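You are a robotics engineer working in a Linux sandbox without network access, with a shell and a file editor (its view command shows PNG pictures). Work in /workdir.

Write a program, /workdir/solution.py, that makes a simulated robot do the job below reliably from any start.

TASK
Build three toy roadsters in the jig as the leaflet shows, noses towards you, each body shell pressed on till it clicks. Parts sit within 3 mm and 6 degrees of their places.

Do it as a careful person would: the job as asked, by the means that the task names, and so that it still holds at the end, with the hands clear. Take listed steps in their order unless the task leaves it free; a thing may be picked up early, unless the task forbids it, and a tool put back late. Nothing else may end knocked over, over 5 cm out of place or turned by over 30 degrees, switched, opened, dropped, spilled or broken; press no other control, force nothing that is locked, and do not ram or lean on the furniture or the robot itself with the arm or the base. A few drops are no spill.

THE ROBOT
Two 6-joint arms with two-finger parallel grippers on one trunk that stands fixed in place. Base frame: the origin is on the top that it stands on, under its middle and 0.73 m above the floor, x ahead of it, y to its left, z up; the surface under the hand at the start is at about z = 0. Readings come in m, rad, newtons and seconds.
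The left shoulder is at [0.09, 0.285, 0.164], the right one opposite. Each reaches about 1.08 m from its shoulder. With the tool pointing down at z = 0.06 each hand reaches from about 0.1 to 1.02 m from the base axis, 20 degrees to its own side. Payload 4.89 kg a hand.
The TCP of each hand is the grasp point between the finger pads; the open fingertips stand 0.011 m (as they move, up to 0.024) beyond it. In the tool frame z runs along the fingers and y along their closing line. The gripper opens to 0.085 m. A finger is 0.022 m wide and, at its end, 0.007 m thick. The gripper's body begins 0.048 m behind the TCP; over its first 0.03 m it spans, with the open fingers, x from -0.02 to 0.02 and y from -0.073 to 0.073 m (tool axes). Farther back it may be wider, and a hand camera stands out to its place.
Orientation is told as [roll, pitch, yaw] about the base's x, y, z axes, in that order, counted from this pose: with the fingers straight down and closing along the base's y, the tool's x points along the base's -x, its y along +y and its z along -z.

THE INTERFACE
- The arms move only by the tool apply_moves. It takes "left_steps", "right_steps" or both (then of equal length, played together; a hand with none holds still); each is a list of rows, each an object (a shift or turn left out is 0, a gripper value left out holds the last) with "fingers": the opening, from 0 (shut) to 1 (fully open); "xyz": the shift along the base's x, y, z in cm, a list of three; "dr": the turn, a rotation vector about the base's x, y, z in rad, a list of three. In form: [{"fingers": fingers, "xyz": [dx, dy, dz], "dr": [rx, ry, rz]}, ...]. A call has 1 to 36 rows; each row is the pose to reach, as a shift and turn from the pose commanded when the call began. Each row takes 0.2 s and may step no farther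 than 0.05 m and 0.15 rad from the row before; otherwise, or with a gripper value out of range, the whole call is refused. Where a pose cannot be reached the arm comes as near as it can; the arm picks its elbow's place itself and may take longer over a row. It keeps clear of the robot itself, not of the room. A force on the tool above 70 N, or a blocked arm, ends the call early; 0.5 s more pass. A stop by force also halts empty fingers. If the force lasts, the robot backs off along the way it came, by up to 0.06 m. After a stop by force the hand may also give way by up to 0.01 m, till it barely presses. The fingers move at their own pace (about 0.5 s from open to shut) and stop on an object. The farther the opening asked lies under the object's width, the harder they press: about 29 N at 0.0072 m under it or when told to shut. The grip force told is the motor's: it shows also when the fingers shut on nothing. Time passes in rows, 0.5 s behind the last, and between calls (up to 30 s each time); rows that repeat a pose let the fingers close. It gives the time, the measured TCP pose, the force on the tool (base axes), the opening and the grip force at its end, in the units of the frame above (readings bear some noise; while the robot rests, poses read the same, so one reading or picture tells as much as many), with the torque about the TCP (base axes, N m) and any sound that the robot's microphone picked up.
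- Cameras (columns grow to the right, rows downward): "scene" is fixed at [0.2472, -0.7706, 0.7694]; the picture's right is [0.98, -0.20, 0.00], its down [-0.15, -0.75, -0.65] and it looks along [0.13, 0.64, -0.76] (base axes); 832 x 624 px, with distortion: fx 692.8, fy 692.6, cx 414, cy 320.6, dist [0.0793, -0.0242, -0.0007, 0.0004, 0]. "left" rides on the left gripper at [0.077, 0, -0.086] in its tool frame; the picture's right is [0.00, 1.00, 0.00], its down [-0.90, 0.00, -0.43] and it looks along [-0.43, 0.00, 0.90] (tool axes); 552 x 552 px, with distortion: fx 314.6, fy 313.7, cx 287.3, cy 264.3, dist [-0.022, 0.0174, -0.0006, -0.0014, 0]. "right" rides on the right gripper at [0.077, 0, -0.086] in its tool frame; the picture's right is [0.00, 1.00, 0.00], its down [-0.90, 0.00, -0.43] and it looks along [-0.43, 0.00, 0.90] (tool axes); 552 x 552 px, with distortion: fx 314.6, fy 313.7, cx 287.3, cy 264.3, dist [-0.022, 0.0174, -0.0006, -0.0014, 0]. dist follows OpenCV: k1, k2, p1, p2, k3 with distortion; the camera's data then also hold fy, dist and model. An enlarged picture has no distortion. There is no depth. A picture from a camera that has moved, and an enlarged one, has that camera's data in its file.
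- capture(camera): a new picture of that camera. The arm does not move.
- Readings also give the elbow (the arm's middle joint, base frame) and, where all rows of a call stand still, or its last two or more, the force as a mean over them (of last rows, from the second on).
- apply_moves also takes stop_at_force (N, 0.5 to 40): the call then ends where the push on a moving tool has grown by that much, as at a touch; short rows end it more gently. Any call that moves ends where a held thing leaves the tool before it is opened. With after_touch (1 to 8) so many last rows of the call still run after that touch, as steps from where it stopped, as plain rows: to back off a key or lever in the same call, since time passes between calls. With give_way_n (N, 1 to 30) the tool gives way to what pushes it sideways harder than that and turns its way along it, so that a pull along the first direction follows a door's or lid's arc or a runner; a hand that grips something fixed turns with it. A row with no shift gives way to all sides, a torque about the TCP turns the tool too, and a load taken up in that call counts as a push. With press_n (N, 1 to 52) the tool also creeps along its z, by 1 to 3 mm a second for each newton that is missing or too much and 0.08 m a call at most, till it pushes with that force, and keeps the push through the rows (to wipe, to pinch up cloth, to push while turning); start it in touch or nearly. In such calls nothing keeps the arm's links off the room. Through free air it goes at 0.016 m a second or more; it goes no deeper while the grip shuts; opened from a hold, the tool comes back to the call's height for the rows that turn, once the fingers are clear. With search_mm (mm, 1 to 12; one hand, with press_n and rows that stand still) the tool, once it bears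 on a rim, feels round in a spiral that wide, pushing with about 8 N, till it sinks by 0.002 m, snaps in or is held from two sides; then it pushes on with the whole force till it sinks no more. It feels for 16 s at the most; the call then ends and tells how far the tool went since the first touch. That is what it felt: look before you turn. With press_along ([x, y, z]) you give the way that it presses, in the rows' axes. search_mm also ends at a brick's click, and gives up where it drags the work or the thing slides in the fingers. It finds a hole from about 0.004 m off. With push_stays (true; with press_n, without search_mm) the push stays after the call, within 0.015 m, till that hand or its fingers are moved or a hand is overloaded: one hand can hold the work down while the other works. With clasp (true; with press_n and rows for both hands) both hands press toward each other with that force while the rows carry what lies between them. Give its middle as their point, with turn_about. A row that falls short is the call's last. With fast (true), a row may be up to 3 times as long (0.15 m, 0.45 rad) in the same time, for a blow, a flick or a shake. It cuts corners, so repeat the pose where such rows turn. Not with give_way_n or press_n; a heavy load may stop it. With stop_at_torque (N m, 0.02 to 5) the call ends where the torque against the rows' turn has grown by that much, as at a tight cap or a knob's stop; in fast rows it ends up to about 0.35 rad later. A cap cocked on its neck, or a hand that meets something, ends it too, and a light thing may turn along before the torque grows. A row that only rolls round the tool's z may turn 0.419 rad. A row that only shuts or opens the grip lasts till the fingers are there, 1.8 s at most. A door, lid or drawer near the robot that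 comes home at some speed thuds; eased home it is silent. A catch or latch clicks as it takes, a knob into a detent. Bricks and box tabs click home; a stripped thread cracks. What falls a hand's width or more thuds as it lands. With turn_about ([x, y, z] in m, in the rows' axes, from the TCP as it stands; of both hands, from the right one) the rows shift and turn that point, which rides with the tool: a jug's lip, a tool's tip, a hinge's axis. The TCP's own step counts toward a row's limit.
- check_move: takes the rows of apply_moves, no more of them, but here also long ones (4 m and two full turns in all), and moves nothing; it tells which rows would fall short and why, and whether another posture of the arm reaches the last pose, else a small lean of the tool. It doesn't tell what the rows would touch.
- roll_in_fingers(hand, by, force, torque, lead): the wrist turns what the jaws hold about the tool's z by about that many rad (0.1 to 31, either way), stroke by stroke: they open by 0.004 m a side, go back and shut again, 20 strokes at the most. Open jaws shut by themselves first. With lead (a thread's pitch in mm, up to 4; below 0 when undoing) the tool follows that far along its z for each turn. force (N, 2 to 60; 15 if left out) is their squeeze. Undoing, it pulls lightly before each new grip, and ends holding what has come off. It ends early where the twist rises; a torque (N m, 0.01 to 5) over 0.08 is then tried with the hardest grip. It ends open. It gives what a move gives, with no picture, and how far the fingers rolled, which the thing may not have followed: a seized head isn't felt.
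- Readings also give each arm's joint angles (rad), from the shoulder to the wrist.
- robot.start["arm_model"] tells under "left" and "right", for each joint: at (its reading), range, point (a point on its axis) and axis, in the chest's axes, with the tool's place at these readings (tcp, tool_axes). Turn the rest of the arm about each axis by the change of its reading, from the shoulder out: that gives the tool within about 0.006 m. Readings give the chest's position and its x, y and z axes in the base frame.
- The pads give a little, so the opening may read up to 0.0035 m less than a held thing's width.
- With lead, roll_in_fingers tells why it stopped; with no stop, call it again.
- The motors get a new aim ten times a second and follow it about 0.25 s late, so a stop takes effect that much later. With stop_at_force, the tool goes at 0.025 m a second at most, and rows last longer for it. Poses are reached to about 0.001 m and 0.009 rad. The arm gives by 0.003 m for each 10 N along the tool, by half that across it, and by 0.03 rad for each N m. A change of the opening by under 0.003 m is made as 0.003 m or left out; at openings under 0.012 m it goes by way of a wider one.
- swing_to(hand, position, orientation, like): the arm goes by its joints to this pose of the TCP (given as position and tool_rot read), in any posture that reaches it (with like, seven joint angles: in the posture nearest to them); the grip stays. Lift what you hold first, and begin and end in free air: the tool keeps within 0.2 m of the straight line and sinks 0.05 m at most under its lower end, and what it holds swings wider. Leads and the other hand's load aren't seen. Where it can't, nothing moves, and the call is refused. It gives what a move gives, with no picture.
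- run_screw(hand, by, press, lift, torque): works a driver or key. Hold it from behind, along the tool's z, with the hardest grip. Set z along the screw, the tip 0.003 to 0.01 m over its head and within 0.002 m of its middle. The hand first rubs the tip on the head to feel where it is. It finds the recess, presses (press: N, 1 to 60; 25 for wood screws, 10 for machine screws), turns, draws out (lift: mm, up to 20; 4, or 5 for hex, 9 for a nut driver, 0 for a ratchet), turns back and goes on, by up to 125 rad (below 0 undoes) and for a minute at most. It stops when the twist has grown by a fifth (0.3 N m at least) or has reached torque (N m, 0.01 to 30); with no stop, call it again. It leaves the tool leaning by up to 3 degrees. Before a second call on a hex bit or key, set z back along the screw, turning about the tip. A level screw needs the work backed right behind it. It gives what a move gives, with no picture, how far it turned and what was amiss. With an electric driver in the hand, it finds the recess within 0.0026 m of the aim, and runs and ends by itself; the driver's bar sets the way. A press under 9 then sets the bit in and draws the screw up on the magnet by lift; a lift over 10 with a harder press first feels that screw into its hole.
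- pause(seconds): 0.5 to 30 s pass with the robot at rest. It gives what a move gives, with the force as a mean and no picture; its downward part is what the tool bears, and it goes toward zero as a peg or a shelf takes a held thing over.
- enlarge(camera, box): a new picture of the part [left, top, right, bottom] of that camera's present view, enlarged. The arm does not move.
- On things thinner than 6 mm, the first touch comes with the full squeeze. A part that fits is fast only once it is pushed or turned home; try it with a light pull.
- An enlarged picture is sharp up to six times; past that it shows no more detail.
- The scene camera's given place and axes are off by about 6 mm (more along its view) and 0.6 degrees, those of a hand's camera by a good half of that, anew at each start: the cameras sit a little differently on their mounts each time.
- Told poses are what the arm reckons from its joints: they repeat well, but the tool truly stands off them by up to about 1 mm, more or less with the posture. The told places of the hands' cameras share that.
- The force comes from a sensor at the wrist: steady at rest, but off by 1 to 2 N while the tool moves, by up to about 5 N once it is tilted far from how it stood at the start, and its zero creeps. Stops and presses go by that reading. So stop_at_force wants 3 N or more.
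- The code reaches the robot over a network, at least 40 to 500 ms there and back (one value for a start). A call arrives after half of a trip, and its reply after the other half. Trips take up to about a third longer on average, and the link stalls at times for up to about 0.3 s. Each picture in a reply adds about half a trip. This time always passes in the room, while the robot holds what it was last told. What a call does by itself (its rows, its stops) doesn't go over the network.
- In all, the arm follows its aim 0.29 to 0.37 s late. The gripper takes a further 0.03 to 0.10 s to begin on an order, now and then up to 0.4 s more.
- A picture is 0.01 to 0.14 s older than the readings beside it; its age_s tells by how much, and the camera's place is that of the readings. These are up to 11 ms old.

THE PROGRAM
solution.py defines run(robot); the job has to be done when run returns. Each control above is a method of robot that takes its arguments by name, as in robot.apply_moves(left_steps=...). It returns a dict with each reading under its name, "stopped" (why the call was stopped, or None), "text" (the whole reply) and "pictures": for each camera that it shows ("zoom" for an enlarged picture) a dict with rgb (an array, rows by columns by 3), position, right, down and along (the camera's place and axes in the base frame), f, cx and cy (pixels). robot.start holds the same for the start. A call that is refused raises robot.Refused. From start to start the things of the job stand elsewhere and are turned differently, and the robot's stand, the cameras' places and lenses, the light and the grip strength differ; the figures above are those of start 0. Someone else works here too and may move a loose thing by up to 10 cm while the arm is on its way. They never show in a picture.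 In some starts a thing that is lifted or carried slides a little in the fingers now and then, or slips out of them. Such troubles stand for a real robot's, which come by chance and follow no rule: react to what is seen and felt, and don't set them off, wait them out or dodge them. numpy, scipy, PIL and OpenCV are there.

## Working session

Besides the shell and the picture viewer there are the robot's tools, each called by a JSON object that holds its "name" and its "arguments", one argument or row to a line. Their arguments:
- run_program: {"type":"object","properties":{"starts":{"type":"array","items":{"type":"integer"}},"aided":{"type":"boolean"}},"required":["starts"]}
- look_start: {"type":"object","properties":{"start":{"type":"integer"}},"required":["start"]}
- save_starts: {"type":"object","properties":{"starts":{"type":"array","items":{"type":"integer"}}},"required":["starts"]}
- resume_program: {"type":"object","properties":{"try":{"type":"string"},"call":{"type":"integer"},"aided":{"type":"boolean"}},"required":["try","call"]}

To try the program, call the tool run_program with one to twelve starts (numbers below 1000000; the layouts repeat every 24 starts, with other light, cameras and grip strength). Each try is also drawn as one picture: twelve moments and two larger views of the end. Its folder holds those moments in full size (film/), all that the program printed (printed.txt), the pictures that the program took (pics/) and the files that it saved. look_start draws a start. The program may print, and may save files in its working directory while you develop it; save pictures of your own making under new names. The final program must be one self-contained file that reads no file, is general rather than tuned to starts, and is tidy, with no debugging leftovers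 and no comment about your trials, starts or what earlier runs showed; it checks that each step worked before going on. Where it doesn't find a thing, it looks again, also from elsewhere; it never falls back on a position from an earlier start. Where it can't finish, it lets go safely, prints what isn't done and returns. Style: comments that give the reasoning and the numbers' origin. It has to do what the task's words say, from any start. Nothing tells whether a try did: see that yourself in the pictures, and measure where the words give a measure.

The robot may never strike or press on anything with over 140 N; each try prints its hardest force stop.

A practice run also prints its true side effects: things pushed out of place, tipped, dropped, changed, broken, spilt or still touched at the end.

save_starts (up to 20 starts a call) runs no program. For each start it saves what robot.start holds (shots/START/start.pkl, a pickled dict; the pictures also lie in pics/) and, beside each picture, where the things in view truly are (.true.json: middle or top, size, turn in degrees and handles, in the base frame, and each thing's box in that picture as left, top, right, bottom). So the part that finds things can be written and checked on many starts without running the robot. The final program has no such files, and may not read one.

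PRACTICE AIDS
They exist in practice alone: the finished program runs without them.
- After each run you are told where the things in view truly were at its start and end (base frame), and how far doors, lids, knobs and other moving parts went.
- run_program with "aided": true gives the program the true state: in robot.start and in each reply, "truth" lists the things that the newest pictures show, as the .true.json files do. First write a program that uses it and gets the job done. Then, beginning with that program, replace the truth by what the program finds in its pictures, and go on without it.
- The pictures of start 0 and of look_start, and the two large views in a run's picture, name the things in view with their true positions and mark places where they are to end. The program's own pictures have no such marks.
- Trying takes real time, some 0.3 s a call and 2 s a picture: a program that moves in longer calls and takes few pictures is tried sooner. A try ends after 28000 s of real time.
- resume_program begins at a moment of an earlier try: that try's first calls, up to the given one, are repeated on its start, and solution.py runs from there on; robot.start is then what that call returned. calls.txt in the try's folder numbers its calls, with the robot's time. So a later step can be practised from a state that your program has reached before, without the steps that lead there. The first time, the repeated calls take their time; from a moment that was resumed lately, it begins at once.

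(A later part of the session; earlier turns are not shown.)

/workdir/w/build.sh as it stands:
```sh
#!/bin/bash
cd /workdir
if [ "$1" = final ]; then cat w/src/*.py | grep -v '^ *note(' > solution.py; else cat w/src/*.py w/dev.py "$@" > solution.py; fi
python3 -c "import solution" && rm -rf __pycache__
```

```bash
cd /workdir && sed -n 108,128p runs/026_start96/notes.txt | cut -c1-250; sed -n 115,125p runs/026_start99/notes.txt | cut -c1-250; sed -n 246,262p runs/026_start96/calls.txt | cut -c1-300
```

```text
[107 c225 516s] seated [0.75, 0.82] seat tub of roadster 1 [0.3 -0.4 0.3 -0.2 -0.2 0.1] jig [-0.4 0.1 0.2 0.0 0.0 -0.1] TRUE [283, -69, 30] y0 t0
[108 c227 521s] grip  right 0.24 pinch 0 [0.0 0.0 0.0] 39.00 [382.0 -170.1 -0.6 0.1 0.1 75.7] 
[109 c230 526s] locate [0.78, 0.0] seat tub [382.4 -169.8 -0.2 0.1 0.2 75.7] [0.4 -0.3 0.5 0.1 0.1 -0.0] TRUE [383, -170, 13] y76 t0
[110 c233 533s] closed  27.40 [-0.2 -0.4 0.1 0.1 0.2 -0.0] [-0.8, -0.4, -0.6] 31.00 
[111 c234 533s] held [0.87] stayed 0.87 [0.1 0.0 0.1 0.0 -0.1 -0.6] 0.87 [0.1 -0.0 0.1 -0.0 -0.1 -0.7] 27.40 TRUE [383, -170, 13] y75 t0
[112 c237 538s] held [0.85] SLID 0.80 [-0.5 -0.1 -0.4 -0.1 0.3 0.3] 0.85 [-0.0 -0.1 -1.2 -0.2 0.1 0.3] 27.40 TRUE [281, 21, 68] y1 t0
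[113 c237 538s] over [0.85, 0.79] [-0.5 0.7 37.8 -0.2 0.5 0.7] jig [0.2 0.0 -0.1 -0.0 0.0 0.1] TRUE [281, 21, 68] y1 t0
[114 c239 545s] touch  [0.2 0.5 0.5 0.0 0.0 0.2] [-0.8, -1.3, 4.7] False 27.40 
[115 c242 548s] seated [0.8, 0.83] seat tub of roadster 2 [0.2 0.4 0.2 -0.3 -0.1 0.2] jig [0.0 0.1 0.1 -0.0 0.0 0.0] TRUE [282, 21, 30] y0 t0
[116 c242 548s] grip  right 3.46 pinch 0 [39.0 -0.0 175.7] 39.00 [194.3 -437.3 0.5 -0.0 -0.0 -17.6] 
[117 c245 557s] locate [0.79, 0.07] seat tub [195.3 -436.9 0.8 -0.1 -0.0 -18.1] [0.8 0.7 0.3 -0.1 0.0 -0.5] TRUE [196, -437, 13] y-18 t0
[118 c248 564s] closed  27.40 [-0.0 0.3 -0.3 0.0 -0.1 -0.1] [-1.6, -0.6, 0.1] 30.50 
[119 c249 564s] held [0.85] stayed 0.85 [-0.1 -0.1 0.0 -0.2 -0.1 -0.5] 0.86 [-0.5 -0.1 -0.2 -0.3 0.0 -0.6] 27.40 TRUE [195, -437, 13] y-18 t0
[120 c250 564s] draw out  [7.0 0.0 0.0] 
  check: right hand would fall short: row 26, 27, 28, 29 (row 26: joint 6 at its end (1 is at the shoulder); short by 0.013 m and 7.819 rad; another posture of the arm r
  check: right hand would fall short: row 26, 27, 28, 29, 30 (row 26: the arm would meet the robot's body; short by 0.011 m and 6.789 rad; another posture of the arm rea
  check: right hand would fall short: row 27, 28, 29, 30, 31, 32, 33 (row 27: joint 6 at its end (1 is at the shoulder); short by 0.016 m and 7.819 rad; another posture 
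  check: right hand would fall short: row 28, 29, 30, 31, 32, 33, 34 (row 28: joint 6 at its end (1 is at the shoulder); short by 0.013 m and 7.819 rad; another posture 
  check: right hand would fall short: row 18, 19, 20, 21, 22, 23, 24, 25, 26 (row 18: joint 6 at its end (1 is at the shoulder); short by 0.005 m and 1.012 rad; another 
[121 c257 568s] TROUBLE  seat tub of roadster 3 there is no way to the jig with the seat tub 
[122 c261 585s] laid  [430.6 0.5 2.7 0.2 0.4 -108.6] 0.39 hand 25.61 
[114 c245 485s] grip  right 3.61 pinch 0 [39.0 -0.0 175.7] 39.00 [187.3 -460.8 0.2 -0.8 0.3 -25.9] 
  check: right hand would fall short: row 17, 18 (row 17: the arm would meet the robot's body; short by 0.05 m and 0.454 rad; another posture of the arm reaches the last
  check: right hand would fall short: row 17, 18, 19 (row 17: the arm would meet the robot's body; short by 0.027 m and 0.349 rad; another posture of the arm reaches the
  check: right hand would fall short: row 19, 20, 21, 22 (row 19: the arm would meet the robot's body; short by 0.006 m and 0.175 rad; another posture of the arm reaches
  check: right hand would fall short: row 19, 20, 21, 22, 23 (row 19: the arm would meet the robot's body; short by 0.045 m and 0.401 rad; another posture of the arm rea
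  check: right hand would fall short: row 26, 27, 28 (row 26: the arm would meet the robot's body; short by 0.014 m and 0.314 rad; another posture of the arm reaches the
[115 c250 485s] grip  right 4.85 pinch 0 [0.0 57.0 0.0] 39.00 [187.3 -460.8 0.2 -0.8 0.3 -25.9] 
[116 c253 506s] locate [0.84] seat tub [187.7 -460.4 0.4 -0.6 0.1 -26.1] [0.2 0.5 0.2 0.2 -0.1 -0.2] TRUE [188, -460, 13] y-26 t0
[117 c256 512s] closed  27.20 [0.1 -0.4 -0.3 -0.1 0.0 0.2] [0.7, -0.9, -0.2] 22.60 
[118 c257 512s] held [0.85] stayed 0.85 [-0.2 0.1 -0.0 0.3 -0.1 -0.1] 0.86 [-0.3 0.2 -0.3 0.5 -0.0 -0.1] 27.20 TRUE [187, -460, 13] y-26 t0
[119 c258 512s] draw out  [14.0 0.0 0.0] 
246 559.0 s apply_moves
247 562.3 s apply_moves
248 564.1 s apply_moves
249 564.5 s enlarge
250 565.2 s check_move
251 566.7 s apply_moves
252 568.3 s apply_moves
253 568.7 s check_move
254 569.0 s check_move
255 569.4 s check_move
256 569.7 s check_move
257 570.0 s check_move
258 570.4 s check_move
259 578.6 s apply_moves
260 581.0 s apply_moves
261 584.6 s apply_moves
262 586.5 s apply_moves
```

```bash
cd /workdir && w/build.sh final && awk 'length>100' solution.py; grep -nE "note\(|truth|open\(|pickle|start [0-9]" solution.py; python3 -m pyflakes solution.py 2>/dev/null; wc -l solution.py; cp solution.py w/final_candidate_2.py; md5sum solution.py; sed -n '/^def look_over/,$p' solution.py
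```

```text
1867 solution.py
d689334e8d1b7f9021002d3264a5dac7  solution.py
def look_over(bench, shells):
    """See where the finished roadsters stand, by the shells in these slots."""
    arm = bench.at_work
    if not bench.face(arm, bench.jig.middle, 0.24):
        raise Trouble("the finished roadsters cannot be looked at")
    view = arm.look(bench.jig.corners)
    refit_assembly(bench, view)
    for slot in shells:
        seen = refit_lying(view, slot.part, 0.01, bench.around(slot.part))
        motion = seen.pose @ inverse(slot.pose)
        if seen.merit < SEEN or abs(heading(motion)) > 20 * DEG:
            slot.fault = "is not seen in its place"
            continue
        for part in bench.roadster(slot.nest):
            part.pose = motion @ part.pose
        slot.part = seen


def set_back(bench, shell):
    """Grip a finished roadster by the shell in that slot, and put it back into its nest."""
    options = sorted(grips(bench, shell.part, shell.pose), key=lambda grip: grip.cost)
    for _, arm, part, pinch, hold, gap in options[:10]:
        bench.make_way(arm)
        pose = part.pose @ hold
        if bench.go(arm, backed(pose, 0.03), gap=gap, onward=[pose]):
            if not arm.feel(pose, 6, pace=3 * MM):
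                arm.grip(pinch.width)
                if arm.holds:
                    renest(bench, arm, shell.base)
            arm.release(gap)
            return


def inspect(bench):
    """Set back any roadster that has been pushed, and note those off by 3 mm or 6 degrees still."""
    shells = [slot for slot in bench.slots if slot.kind is SHELL]
    look_over(bench, shells)
    for slot in 2 * shells:
        if not slot.fault and out_of_nest(slot.base):
            set_back(bench, slot)
            look_over(bench, shells)
    for slot in shells:
        if out_of_nest(slot.base, offset=3, angle=6):
            slot.fault = "is not in its place"


def withdraw(bench, arm):
    """Set down whatever the hand still holds, right where it is, and fold the arm away."""
    try:
        if arm.load:
            set_down(arm)
        bench.park(arm)
    except Trouble as trouble:
        print(f"The {arm.name} arm stays where it is: {trouble}.")


def run(robot):
    bench = Bench(robot)
    try:
        get_bearings(bench)
        build(bench)
        inspect(bench)
    except (Trouble, Impasse, robot.Refused) as reason:
        print(f"Stopped: {reason}.")
    withdraw(bench, bench.at_work)
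    undone = [f"the {slot} {slot.fault or 'is not in'}" for slot in bench.slots
              if slot.fault or not slot.part]
    print("Not done: " + "; ".join(undone) + "." if undone else "Three roadsters stand in the jig.")
```

{"name": "run_program", "arguments": {
  "starts": [100,101,102,103,104,105,106,107,108,109,110,111]
}}

```text
start 100: the program ran to its end; ended at 720 s after 325 calls; force stops 0; side effects: none; picture: runs/027_start100/film.png
truly, at the start (base frame, m): roadster chassis middle [0.272, 0.26, 0.007], turned -93.0 degrees; wheel axle middle [0.486, 0.345, 0.013], turned -18.0 degrees; wheel axle middle [0.476, 0.314, 0.013], turned -18.0 degrees; seat tub middle [0.438, -0.124, 0.013], turned 10.0 degrees; roadster chassis middle [0.179, 0.331, 0.007], turned -76.0 degrees; wheel axle middle [0.466, 0.284, 0.013], turned -18.0 degrees; wheel axle middle [0.456, 0.253, 0.013], turned -18.0 degrees; seat tub middle [0.365, -0.167, 0.013], turned 28.0 degrees; roadster chassis middle [0.233, 0.433, 0.007], turned -77.0 degrees; wheel axle middle [0.446, 0.223, 0.013], turned -18.0 degrees; wheel axle middle [0.436, 0.192, 0.013], turned -18.0 degrees; seat tub middle [0.373, -0.314, 0.013], turned -93.0 degrees; body shell middle [0.147, -0.095, 0.015], turned -99.0 degrees; body shell middle [0.147, -0.188, 0.015], turned -87.0 degrees; body shell middle [0.193, -0.295, 0.015], turned -93.0 degrees; roadster leaflet middle [0.598, -0.223, 0.133], turned -97.0 degrees
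truly, at the end (base frame, m): roadster chassis middle [0.281, -0.018, 0.021], turned -90.0 degrees; wheel axle middle [0.249, -0.018, 0.018], turned -90.0 degrees; wheel axle middle [0.315, -0.018, 0.018], turned -90.0 degrees; seat tub middle [0.283, 0.158, 0.03], turned -90.0 degrees; wheel axle middle [0.316, 0.157, 0.018], turned -90.0 degrees; wheel axle middle [0.25, 0.157, 0.018], turned -90.0 degrees; seat tub middle [0.283, 0.07, 0.03], turned -90.0 degrees; roadster chassis middle [0.281, 0.069, 0.021], turned -90.0 degrees; wheel axle middle [0.316, 0.069, 0.018], turned -90.0 degrees; wheel axle middle [0.25, 0.069, 0.018], turned -90.0 degrees; seat tub middle [0.282, -0.017, 0.03], turned -90.0 degrees; body shell middle [0.281, -0.018, 0.031], turned -90.0 degrees; body shell middle [0.281, 0.07, 0.031], turned -90.0 degrees; body shell middle [0.282, 0.158, 0.031], turned -90.0 degrees
Trying again: the fingers did not get hold of the chassis as planned.
Three roadsters stand in the jig.

start 101: the program ran to its end; ended at 666 s after 316 calls; force stops 0; side effects: none; picture: runs/027_start101/film.png
truly, at the start (base frame, m): roadster chassis middle [0.174, 0.245, 0.007], turned -59.0 degrees; wheel axle middle [0.438, 0.408, 0.013], turned -11.0 degrees; wheel axle middle [0.432, 0.376, 0.013], turned -11.0 degrees; seat tub middle [0.359, -0.159, 0.013], turned 20.0 degrees; roadster chassis middle [0.29, 0.337, 0.007], turned -73.0 degrees; wheel axle middle [0.425, 0.345, 0.013], turned -11.0 degrees; wheel axle middle [0.419, 0.314, 0.013], turned -11.0 degrees; seat tub middle [0.358, -0.261, 0.013], turned 7.0 degrees; roadster chassis middle [0.256, 0.415, 0.007], turned -88.0 degrees; wheel axle middle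 [0.413, 0.282, 0.013], turned -11.0 degrees; wheel axle middle [0.407, 0.251, 0.013], turned -11.0 degrees; seat tub middle [0.331, -0.358, 0.013], turned -105.0 degrees; body shell middle [0.239, -0.128, 0.015], turned -91.0 degrees; body shell middle [0.249, -0.198, 0.015], turned -84.0 degrees; body shell middle [0.189, -0.279, 0.015], turned -106.0 degrees; axle rack middle [0.422, 0.33, 0.004], turned -101.0 degrees
truly, at the end (base frame, m): roadster chassis middle [0.282, 0.069, 0.021], turned -90.0 degrees; wheel axle middle [0.249, 0.158, 0.018], turned -90.0 degrees; wheel axle middle [0.315, 0.158, 0.018], turned -90.0 degrees; seat tub middle [0.283, -0.018, 0.03], turned -89.0 degrees; roadster chassis middle [0.281, -0.018, 0.021], turned -90.0 degrees; wheel axle middle [0.249, 0.069, 0.018], turned -90.0 degrees; wheel axle middle [0.315, 0.069, 0.018], turned -90.0 degrees; seat tub middle [0.283, 0.07, 0.03], turned -90.0 degrees; roadster chassis middle [0.282, 0.158, 0.021], turned -90.0 degrees; wheel axle middle [0.249, -0.017, 0.018], turned -90.0 degrees; wheel axle middle [0.315, -0.017, 0.018], turned -90.0 degrees; seat tub middle [0.283, 0.158, 0.03], turned -90.0 degrees; body shell middle [0.281, -0.018, 0.031], turned -90.0 degrees; body shell middle [0.282, 0.069, 0.031], turned -90.0 degrees; body shell middle [0.282, 0.158, 0.031], turned -90.0 degrees
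Trying again: the body shell slipped out of the fingers.
Three roadsters stand in the jig.

start 102: the program ran to its end; ended at 795 s after 328 calls; force stops 0; side effects: none; picture: runs/027_start102/film.png
truly, at the start (base frame, m): roadster chassis middle [0.171, 0.264, 0.007], turned -96.0 degrees; wheel axle middle [0.428, 0.388, 0.013], turned -15.0 degrees; wheel axle middle [0.42, 0.357, 0.013], turned -15.0 degrees; seat tub middle [0.39, -0.079, 0.013], turned -13.0 degrees; roadster chassis middle [0.217, 0.336, 0.007], turned -104.0 degrees; wheel axle middle [0.412, 0.326, 0.013], turned -15.0 degrees; wheel axle middle [0.404, 0.295, 0.013], turned -15.0 degrees; seat tub middle [0.375, -0.272, 0.013], turned 26.0 degrees; wheel axle middle [0.395, 0.264, 0.013], turned -15.0 degrees; wheel axle middle [0.387, 0.233, 0.013], turned -15.0 degrees; body shell middle [0.253, -0.195, 0.015], turned -95.0 degrees; body shell middle [0.252, -0.285, 0.015], turned -80.0 degrees; roadster leaflet middle [0.569, -0.284, 0.133], turned -95.0 degrees; axle rack middle [0.408, 0.311, 0.004], turned -105.0 degrees
truly, at the end (base frame, m): wheel axle middle [0.315, -0.018, 0.018], turned -90.0 degrees; wheel axle middle [0.316, 0.157, 0.018], turned -89.0 degrees; seat tub middle [0.283, 0.07, 0.03], turned -90.0 degrees; wheel axle middle [0.249, -0.018, 0.018], turned -90.0 degrees; wheel axle middle [0.25, 0.157, 0.018], turned -90.0 degrees; seat tub middle [0.283, -0.019, 0.03], turned -90.0 degrees; roadster chassis middle [0.282, 0.07, 0.021], turned -90.0 degrees; wheel axle middle [0.249, 0.069, 0.018], turned -90.0 degrees; wheel axle middle [0.315, 0.069, 0.018], turned -90.0 degrees; seat tub middle [0.283, 0.158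, 0.03], turned -90.0 degrees; body shell middle [0.281, -0.019, 0.031], turned -90.0 degrees; body shell middle [0.282, 0.07, 0.031], turned -90.0 degrees; body shell middle [0.282, 0.158, 0.031], turned -90.0 degrees
Trying again: the fingers did not get hold of the seat tub as planned.
Trying again: the seat tub slipped out of the fingers.
Three roadsters stand in the jig.

start 103: the program ran to its end; ended at 738 s after 303 calls; force stops 0; side effects: none; picture: runs/027_start103/film.png
truly, at the start (base frame, m): roadster chassis middle [0.127, 0.159, 0.007], turned -66.0 degrees; wheel axle middle [0.421, 0.281, 0.013], turned 33.0 degrees; wheel axle middle [0.439, 0.254, 0.013], turned 33.0 degrees; seat tub middle [0.323, -0.258, 0.013], turned 2.0 degrees; roadster chassis middle [0.316, 0.247, 0.007], turned -87.0 degrees; wheel axle middle [0.456, 0.228, 0.013], turned 33.0 degrees; wheel axle middle [0.474, 0.201, 0.013], turned 33.0 degrees; seat tub middle [0.362, -0.354, 0.013], turned 8.0 degrees; roadster chassis middle [0.2, 0.319, 0.007], turned -90.0 degrees; wheel axle middle [0.491, 0.174, 0.013], turned 33.0 degrees; wheel axle middle [0.509, 0.147, 0.013], turned 33.0 degrees; seat tub middle [0.361, -0.456, 0.013], turned -99.0 degrees; body shell middle [0.22, -0.216, 0.015], turned -99.0 degrees; body shell middle [0.201, -0.297, 0.015], turned -81.0 degrees; body shell middle [0.261, -0.384, 0.015], turned -78.0 degrees; roadster leaflet middle [0.574, -0.336, 0.133], turned -75.0 degrees
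truly, at the end (base frame, m): roadster chassis middle [0.281, -0.119, 0.021], turned -90.0 degrees; wheel axle middle [0.315, -0.119, 0.018], turned -90.0 degrees; wheel axle middle [0.25, -0.119, 0.018], turned -90.0 degrees; seat tub middle [0.283, -0.03, 0.03], turned -90.0 degrees; roadster chassis middle [0.281, -0.031, 0.021], turned -90.0 degrees; wheel axle middle [0.315, -0.03, 0.018], turned -90.0 degrees; wheel axle middle [0.316, 0.057, 0.018], turned -90.0 degrees; seat tub middle [0.283, -0.118, 0.03], turned -90.0 degrees; wheel axle middle [0.25, -0.031, 0.018], turned -90.0 degrees; wheel axle middle [0.25, 0.057, 0.018], turned -90.0 degrees; seat tub middle [0.283, 0.057, 0.03], turned -90.0 degrees; body shell middle [0.281, -0.119, 0.031], turned -90.0 degrees; body shell middle [0.282, 0.057, 0.031], turned -90.0 degrees; body shell middle [0.281, -0.031, 0.031], turned -90.0 degrees
Three roadsters stand in the jig.

start 104: the program ran to its end; ended at 650 s after 298 calls; force stops 0; side effects: none; picture: runs/027_start104/film.png
truly, at the start (base frame, m): roadster chassis middle [0.16, 0.255, 0.007], turned -72.0 degrees; wheel axle middle [0.485, 0.312, 0.013], turned 19.0 degrees; wheel axle middle [0.495, 0.282, 0.013], turned 19.0 degrees; seat tub middle [0.37, -0.089, 0.013], turned -34.0 degrees; roadster chassis middle [0.332, 0.273, 0.007], turned -131.0 degrees; wheel axle middle [0.505, 0.251, 0.013], turned 19.0 degrees; wheel axle middle [0.516, 0.221, 0.013], turned 19.0 degrees; seat tub middle [0.351, -0.222, 0.013], turned -26.0 degrees; roadster chassis middle [0.389, 0.434, 0.007], turned -107.0 degrees; wheel axle middle [0.526, 0.191, 0.013], turned 19.0 degrees; wheel axle middle [0.537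, 0.161, 0.013], turned 19.0 degrees; seat tub middle [0.194, -0.371, 0.013], turned -123.0 degrees; body shell middle [0.228, -0.125, 0.015], turned -78.0 degrees; body shell middle [0.241, -0.2, 0.015], turned -92.0 degrees; body shell middle [0.246, -0.271, 0.015], turned -88.0 degrees; roadster leaflet middle [0.564, -0.249, 0.133], turned -99.0 degrees
truly, at the end (base frame, m): wheel axle middle [0.316, -0.018, 0.018], turned -89.0 degrees; wheel axle middle [0.249, -0.019, 0.018], turned -90.0 degrees; seat tub middle [0.283, -0.019, 0.03], turned -90.0 degrees; roadster chassis middle [0.281, -0.018, 0.021], turned -90.0 degrees; wheel axle middle [0.315, 0.069, 0.018], turned -90.0 degrees; wheel axle middle [0.25, 0.07, 0.018], turned -90.0 degrees; seat tub middle [0.282, 0.07, 0.03], turned -90.0 degrees; roadster chassis middle [0.281, 0.07, 0.021], turned -90.0 degrees; wheel axle middle [0.316, 0.158, 0.018], turned -90.0 degrees; wheel axle middle [0.249, 0.158, 0.018], turned -90.0 degrees; seat tub middle [0.283, 0.158, 0.03], turned -90.0 degrees; body shell middle [0.281, -0.018, 0.031], turned -90.0 degrees; body shell middle [0.281, 0.158, 0.031], turned -90.0 degrees; body shell middle [0.281, 0.07, 0.031], turned -90.0 degrees
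Three roadsters stand in the jig.

start 105: the program ran to its end; ended at 768 s after 310 calls; force stops 0; side effects: none; picture: runs/027_start105/film.png
truly, at the start (base frame, m): roadster chassis middle [0.203, 0.246, 0.007], turned -66.0 degrees; wheel axle middle [0.501, 0.365, 0.013], turned 0.0 degrees; wheel axle middle [0.501, 0.333, 0.013], turned 0.0 degrees; seat tub middle [0.346, -0.124, 0.013], turned 15.0 degrees; roadster chassis middle [0.258, 0.331, 0.007], turned -97.0 degrees; wheel axle middle [0.501, 0.301, 0.013], turned 0.0 degrees; wheel axle middle [0.501, 0.269, 0.013], turned 0.0 degrees; seat tub middle [0.345, -0.236, 0.013], turned -11.0 degrees; roadster chassis middle [0.362, 0.429, 0.007], turned -90.0 degrees; wheel axle middle [0.501, 0.237, 0.013], turned 0.0 degrees; wheel axle middle [0.501, 0.205, 0.013], turned 0.0 degrees; seat tub middle [0.328, -0.389, 0.013], turned -102.0 degrees; body shell middle [0.212, -0.104, 0.015], turned -92.0 degrees; body shell middle [0.218, -0.17, 0.015], turned -87.0 degrees; body shell middle [0.214, -0.276, 0.015], turned -101.0 degrees; roadster leaflet middle [0.562, -0.208, 0.133], turned -108.0 degrees
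truly, at the end (base frame, m): wheel axle middle [0.249, -0.018, 0.018], turned -90.0 degrees; wheel axle middle [0.315, -0.018, 0.018], turned -90.0 degrees; seat tub middle [0.282, -0.018, 0.03], turned -90.0 degrees; roadster chassis middle [0.282, 0.07, 0.021], turned -90.0 degrees; wheel axle middle [0.315, 0.071, 0.018], turned -90.0 degrees; wheel axle middle [0.249, 0.07, 0.018], turned -90.0 degrees; seat tub middle [0.283, 0.071, 0.03], turned -90.0 degrees; roadster chassis middle [0.281, -0.018, 0.021], turned -90.0 degrees; wheel axle middle [0.316, 0.158, 0.018], turned -90.0 degrees; wheel axle middle [0.25, 0.157, 0.018], turned -90.0 degrees; seat tub middle [0.283, 0.158, 0.03], turned -90.0 degrees; body shell middle [0.281, -0.018, 0.031], turned -90.0 degrees; body shell middle [0.282, 0.07, 0.031], turned -90.0 degrees; body shell middle [0.282, 0.158, 0.031], turned -90.0 degrees
Trying again: the fingers did not get hold of the body shell as planned.
Three roadsters stand in the jig.

start 106: the program ran to its end; ended at 618 s after 294 calls; force stops 0; side effects: none; picture: runs/027_start106/film.png
truly, at the start (base frame, m): roadster chassis middle [0.183, 0.161, 0.007], turned -102.0 degrees; wheel axle middle [0.422, 0.332, 0.013], turned -6.0 degrees; wheel axle middle [0.418, 0.3, 0.013], turned -6.0 degrees; seat tub middle [0.347, -0.231, 0.013], turned -1.0 degrees; roadster chassis middle [0.29, 0.249, 0.007], turned -88.0 degrees; wheel axle middle [0.414, 0.268, 0.013], turned -6.0 degrees; wheel axle middle [0.411, 0.236, 0.013], turned -6.0 degrees; seat tub middle [0.372, -0.397, 0.013], turned 23.0 degrees; roadster chassis middle [0.258, 0.35, 0.007], turned -78.0 degrees; wheel axle middle [0.407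, 0.205, 0.013], turned -6.0 degrees; wheel axle middle [0.404, 0.173, 0.013], turned -6.0 degrees; seat tub middle [0.34, -0.497, 0.013], turned -76.0 degrees; body shell middle [0.26, -0.306, 0.015], turned -88.0 degrees; body shell middle [0.262, -0.384, 0.015], turned -87.0 degrees; roadster leaflet middle [0.571, -0.365, 0.133], turned -103.0 degrees; axle rack middle [0.413, 0.253, 0.004], turned -96.0 degrees
truly, at the end (base frame, m): roadster chassis middle [0.281, -0.03, 0.021], turned -90.0 degrees; wheel axle middle [0.25, -0.118, 0.018], turned -90.0 degrees; wheel axle middle [0.315, -0.031, 0.018], turned -90.0 degrees; seat tub middle [0.283, -0.03, 0.03], turned -90.0 degrees; roadster chassis middle [0.281, -0.118, 0.021], turned -90.0 degrees; wheel axle middle [0.315, -0.119, 0.018], turned -90.0 degrees; wheel axle middle [0.249, -0.03, 0.018], turned -90.0 degrees; seat tub middle [0.282, -0.118, 0.03], turned -90.0 degrees; wheel axle middle [0.249, 0.058, 0.018], turned -90.0 degrees; wheel axle middle [0.316, 0.058, 0.018], turned -90.0 degrees; seat tub middle [0.283, 0.058, 0.03], turned -90.0 degrees; body shell middle [0.281, -0.118, 0.031], turned -90.0 degrees; body shell middle [0.281, -0.03, 0.031], turned -90.0 degrees; body shell middle [0.281, 0.058, 0.031], turned -90.0 degrees
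Three roadsters stand in the jig.

start 107: the program ran to its end; ended at 856 s after 367 calls; force stops 0; side effects: none; picture: runs/027_start107/film.png
truly, at the start (base frame, m): roadster chassis middle [0.252, 0.257, 0.007], turned -81.0 degrees; wheel axle middle [0.476, 0.378, 0.013], turned 15.0 degrees; wheel axle middle [0.484, 0.347, 0.013], turned 15.0 degrees; seat tub middle [0.361, -0.145, 0.013], turned -19.0 degrees; roadster chassis middle [0.258, 0.346, 0.007], turned -94.0 degrees; wheel axle middle [0.493, 0.316, 0.013], turned 15.0 degrees; wheel axle middle [0.501, 0.285, 0.013], turned 15.0 degrees; seat tub middle [0.36, -0.286, 0.013], turned 9.0 degrees; roadster chassis middle [0.234, 0.456, 0.007], turned -112.0 degrees; wheel axle middle [0.509, 0.254, 0.013], turned 15.0 degrees; wheel axle middle [0.517, 0.223, 0.013], turned 15.0 degrees; seat tub middle [0.134, -0.288, 0.013], turned -89.0 degrees; body shell middle [0.17, -0.113, 0.015], turned -111.0 degrees; body shell middle [0.258, -0.211, 0.015], turned -90.0 degrees; body shell middle [0.264, -0.279, 0.015], turned -91.0 degrees; roadster leaflet middle [0.509, -0.286, 0.133], turned -91.0 degrees
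truly, at the end (base frame, m): roadster chassis middle [0.281, -0.018, 0.021], turned -90.0 degrees; wheel axle middle [0.315, -0.018, 0.018], turned -90.0 degrees; wheel axle middle [0.249, 0.069, 0.018], turned -90.0 degrees; seat tub middle [0.282, -0.018, 0.03], turned -90.0 degrees; roadster chassis middle [0.282, 0.069, 0.021], turned -90.0 degrees; wheel axle middle [0.315, 0.069, 0.018], turned -90.0 degrees; wheel axle middle [0.249, -0.017, 0.018], turned -90.0 degrees; seat tub middle [0.283, 0.07, 0.03], turned -90.0 degrees; roadster chassis middle [0.282, 0.158, 0.021], turned -90.0 degrees; wheel axle middle [0.315, 0.158, 0.018], turned -90.0 degrees; wheel axle middle [0.25, 0.158, 0.018], turned 90.0 degrees; seat tub middle [0.282, 0.158, 0.03], turned -90.0 degrees; body shell middle [0.282, 0.158, 0.031], turned -90.0 degrees; body shell middle [0.281, -0.018, 0.031], turned -90.0 degrees; body shell middle [0.282, 0.069, 0.031], turned -90.0 degrees
Trying again: the chassis slipped out of the fingers.
Trying again: the wheel axle slipped out of the fingers.
Trying again: there is no way to the jig with the seat tub.
Three roadsters stand in the jig.

start 108: the program ran to its end; ended at 656 s after 299 calls; force stops 0; side effects: none; picture: runs/027_start108/film.png
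truly, at the start (base frame, m): roadster chassis middle [0.225, 0.143, 0.007], turned -82.0 degrees; wheel axle middle [0.374, 0.328, 0.013], turned 15.0 degrees; wheel axle middle [0.382, 0.297, 0.013], turned 15.0 degrees; seat tub middle [0.326, -0.253, 0.013], turned -19.0 degrees; roadster chassis middle [0.121, 0.228, 0.007], turned -91.0 degrees; wheel axle middle [0.39, 0.266, 0.013], turned 15.0 degrees; wheel axle middle [0.399, 0.235, 0.013], turned 15.0 degrees; seat tub middle [0.405, -0.381, 0.013], turned -5.0 degrees; roadster chassis middle [0.198, 0.308, 0.007], turned -106.0 degrees; wheel axle middle [0.407, 0.204, 0.013], turned 15.0 degrees; wheel axle middle [0.415, 0.173, 0.013], turned 15.0 degrees; seat tub middle [0.255, -0.499, 0.013], turned -97.0 degrees; body shell middle [0.212, -0.212, 0.015], turned -97.0 degrees; body shell middle [0.186, -0.292, 0.015], turned -78.0 degrees; body shell middle [0.239, -0.384, 0.015], turned -88.0 degrees; roadster leaflet middle [0.567, -0.333, 0.133], turned -88.0 degrees
truly, at the end (base frame, m): roadster chassis middle [0.281, -0.118, 0.021], turned -90.0 degrees; wheel axle middle [0.315, -0.118, 0.018], turned -90.0 degrees; wheel axle middle [0.249, -0.119, 0.018], turned -90.0 degrees; seat tub middle [0.283, -0.03, 0.03], turned -90.0 degrees; roadster chassis middle [0.281, -0.03, 0.021], turned -90.0 degrees; wheel axle middle [0.315, -0.03, 0.018], turned -90.0 degrees; wheel axle middle [0.315, 0.058, 0.018], turned -90.0 degrees; seat tub middle [0.283, -0.119, 0.03], turned -90.0 degrees; roadster chassis middle [0.282, 0.058, 0.021], turned -90.0 degrees; wheel axle middle [0.249, -0.03, 0.018], turned -90.0 degrees; wheel axle middle [0.249, 0.057, 0.018], turned -90.0 degrees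; seat tub middle [0.283, 0.057, 0.03], turned -90.0 degrees; body shell middle [0.281, -0.118, 0.031], turned -90.0 degrees; body shell middle [0.281, -0.03, 0.031], turned -90.0 degrees; body shell middle [0.282, 0.058, 0.031], turned -90.0 degrees
Three roadsters stand in the jig.

start 109: the program ran to its end; ended at 668 s after 295 calls; force stops 0; side effects: none; picture: runs/027_start109/film.png
truly, at the start (base frame, m): roadster chassis middle [0.246, 0.206, 0.007], turned -91.0 degrees; wheel axle middle [0.357, 0.349, 0.013], turned 0.0 degrees; wheel axle middle [0.357, 0.317, 0.013], turned 0.0 degrees; seat tub middle [0.356, -0.197, 0.013], turned -1.0 degrees; roadster chassis middle [0.118, 0.183, 0.007], turned -114.0 degrees; wheel axle middle [0.357, 0.285, 0.013], turned 0.0 degrees; wheel axle middle [0.357, 0.253, 0.013], turned 0.0 degrees; seat tub middle [0.361, -0.31, 0.013], turned 5.0 degrees; wheel axle middle [0.356, 0.221, 0.013], turned 0.0 degrees; wheel axle middle [0.356, 0.189, 0.013], turned 0.0 degrees; seat tub middle [0.324, -0.429, 0.013], turned -96.0 degrees; body shell middle [0.257, -0.168, 0.015], turned -77.0 degrees; body shell middle [0.266, -0.261, 0.015], turned -92.0 degrees; body shell middle [0.196, -0.338, 0.015], turned -90.0 degrees; roadster leaflet middle [0.516, -0.316, 0.133], turned -84.0 degrees; axle rack middle [0.357, 0.27, 0.004], turned -90.0 degrees
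truly, at the end (base frame, m): wheel axle middle [0.316, 0.019, 0.018], turned -90.0 degrees; wheel axle middle [0.315, -0.068, 0.018], turned -90.0 degrees; seat tub middle [0.282, 0.107, 0.03], turned -90.0 degrees; roadster chassis middle [0.282, 0.019, 0.021], turned -90.0 degrees; wheel axle middle [0.249, -0.068, 0.018], turned -90.0 degrees; wheel axle middle [0.315, 0.107, 0.018], turned -90.0 degrees; seat tub middle [0.283, 0.02, 0.03], turned -90.0 degrees; wheel axle middle [0.249, 0.02, 0.018], turned -90.0 degrees; wheel axle middle [0.25, 0.107, 0.018], turned -90.0 degrees; seat tub middle [0.283, -0.069, 0.03], turned -90.0 degrees; body shell middle [0.281, -0.068, 0.031], turned -90.0 degrees; body shell middle [0.282, 0.019, 0.031], turned -90.0 degrees; body shell middle [0.282, 0.107, 0.031], turned -90.0 degrees
Three roadsters stand in the jig.

start 110: the program ran to its end; ended at 666 s after 312 calls; force stops 0; side effects: none; picture: runs/027_start110/film.png
truly, at the start (base frame, m): roadster chassis middle [0.239, 0.163, 0.007], turned -82.0 degrees; wheel axle middle [0.398, 0.323, 0.013], turned -7.0 degrees; wheel axle middle [0.394, 0.292, 0.013], turned -7.0 degrees; seat tub middle [0.378, -0.226, 0.013], turned 13.0 degrees; roadster chassis middle [0.231, 0.233, 0.007], turned -102.0 degrees; wheel axle middle [0.39, 0.26, 0.013], turned -7.0 degrees; wheel axle middle [0.386, 0.228, 0.013], turned -7.0 degrees; seat tub middle [0.383, -0.376, 0.013], turned -10.0 degrees; roadster chassis middle [0.267, 0.354, 0.007], turned -119.0 degrees; wheel axle middle [0.382, 0.196, 0.013], turned -7.0 degrees; wheel axle middle [0.379, 0.165, 0.013], turned -7.0 degrees; seat tub middle [0.223, -0.493, 0.013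], turned -70.0 degrees; body shell middle [0.244, -0.218, 0.015], turned -99.0 degrees; body shell middle [0.266, -0.306, 0.015], turned -92.0 degrees; body shell middle [0.262, -0.392, 0.015], turned -96.0 degrees; roadster leaflet middle [0.582, -0.329, 0.133], turned -74.0 degrees
truly, at the end (base frame, m): roadster chassis middle [0.281, -0.119, 0.021], turned -90.0 degrees; wheel axle middle [0.25, -0.031, 0.018], turned -90.0 degrees; wheel axle middle [0.316, -0.031, 0.018], turned -90.0 degrees; seat tub middle [0.282, -0.031, 0.03], turned -90.0 degrees; roadster chassis middle [0.281, -0.031, 0.021], turned -90.0 degrees; wheel axle middle [0.315, -0.119, 0.018], turned -90.0 degrees; wheel axle middle [0.249, -0.119, 0.018], turned -90.0 degrees; seat tub middle [0.282, -0.119, 0.03], turned -90.0 degrees; roadster chassis middle [0.282, 0.058, 0.021], turned -90.0 degrees; wheel axle middle [0.25, 0.058, 0.018], turned -90.0 degrees; wheel axle middle [0.316, 0.058, 0.018], turned -90.0 degrees; seat tub middle [0.282, 0.058, 0.03], turned -90.0 degrees; body shell middle [0.281, -0.119, 0.031], turned -90.0 degrees; body shell middle [0.281, -0.031, 0.031], turned -90.0 degrees; body shell middle [0.282, 0.058, 0.031], turned -90.0 degrees
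Trying again: the fingers did not get hold of the seat tub as planned.
Three roadsters stand in the jig.

start 111: the program ran to its end; ended at 819 s after 351 calls; force stops 0; side effects: none; picture: runs/027_start111/film.png
truly, at the start (base frame, m): roadster chassis middle [0.216, 0.163, 0.007], turned -82.0 degrees; wheel axle middle [0.394, 0.335, 0.013], turned 1.0 degrees; wheel axle middle [0.394, 0.303, 0.013], turned 1.0 degrees; seat tub middle [0.415, -0.186, 0.013], turned 13.0 degrees; roadster chassis middle [0.236, 0.241, 0.007], turned -91.0 degrees; wheel axle middle [0.395, 0.271, 0.013], turned 1.0 degrees; wheel axle middle [0.395, 0.239, 0.013], turned 1.0 degrees; seat tub middle [0.442, -0.311, 0.013], turned 24.0 degrees; roadster chassis middle [0.2, 0.336, 0.007], turned -74.0 degrees; wheel axle middle [0.396, 0.207, 0.013], turned 1.0 degrees; wheel axle middle [0.396, 0.175, 0.013], turned 1.0 degrees; seat tub middle [0.334, -0.479, 0.013], turned -61.0 degrees; body shell middle [0.258, -0.226, 0.015], turned -78.0 degrees; body shell middle [0.258, -0.303, 0.015], turned -94.0 degrees; body shell middle [0.187, -0.384, 0.015], turned -92.0 degrees; roadster leaflet middle [0.609, -0.378, 0.133], turned -84.0 degrees
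truly, at the end (base frame, m): wheel axle middle [0.315, -0.03, 0.018], turned -90.0 degrees; wheel axle middle [0.249, 0.059, 0.018], turned -90.0 degrees; seat tub middle [0.282, -0.03, 0.03], turned -90.0 degrees; roadster chassis middle [0.281, -0.03, 0.021], turned -90.0 degrees; wheel axle middle [0.314, 0.058, 0.018], turned -90.0 degrees; wheel axle middle [0.315, -0.118, 0.018], turned -90.0 degrees; seat tub middle [0.282, -0.118, 0.03], turned -90.0 degrees; wheel axle middle [0.249, -0.03, 0.018], turned -90.0 degrees; wheel axle middle [0.249, -0.118, 0.018], turned -90.0 degrees; seat tub middle [0.282, 0.059, 0.03], turned -90.0 degrees; body shell middle [0.281, -0.118, 0.031], turned -90.0 degrees; body shell middle [0.281, -0.03, 0.031], turned -90.0 degrees; body shell middle [0.281, 0.058, 0.031], turned -91.0 degrees
Trying again: the body shell is not where it was seen.
Trying again: there is no way to the jig with the body shell.
Three roadsters stand in the jig.
```

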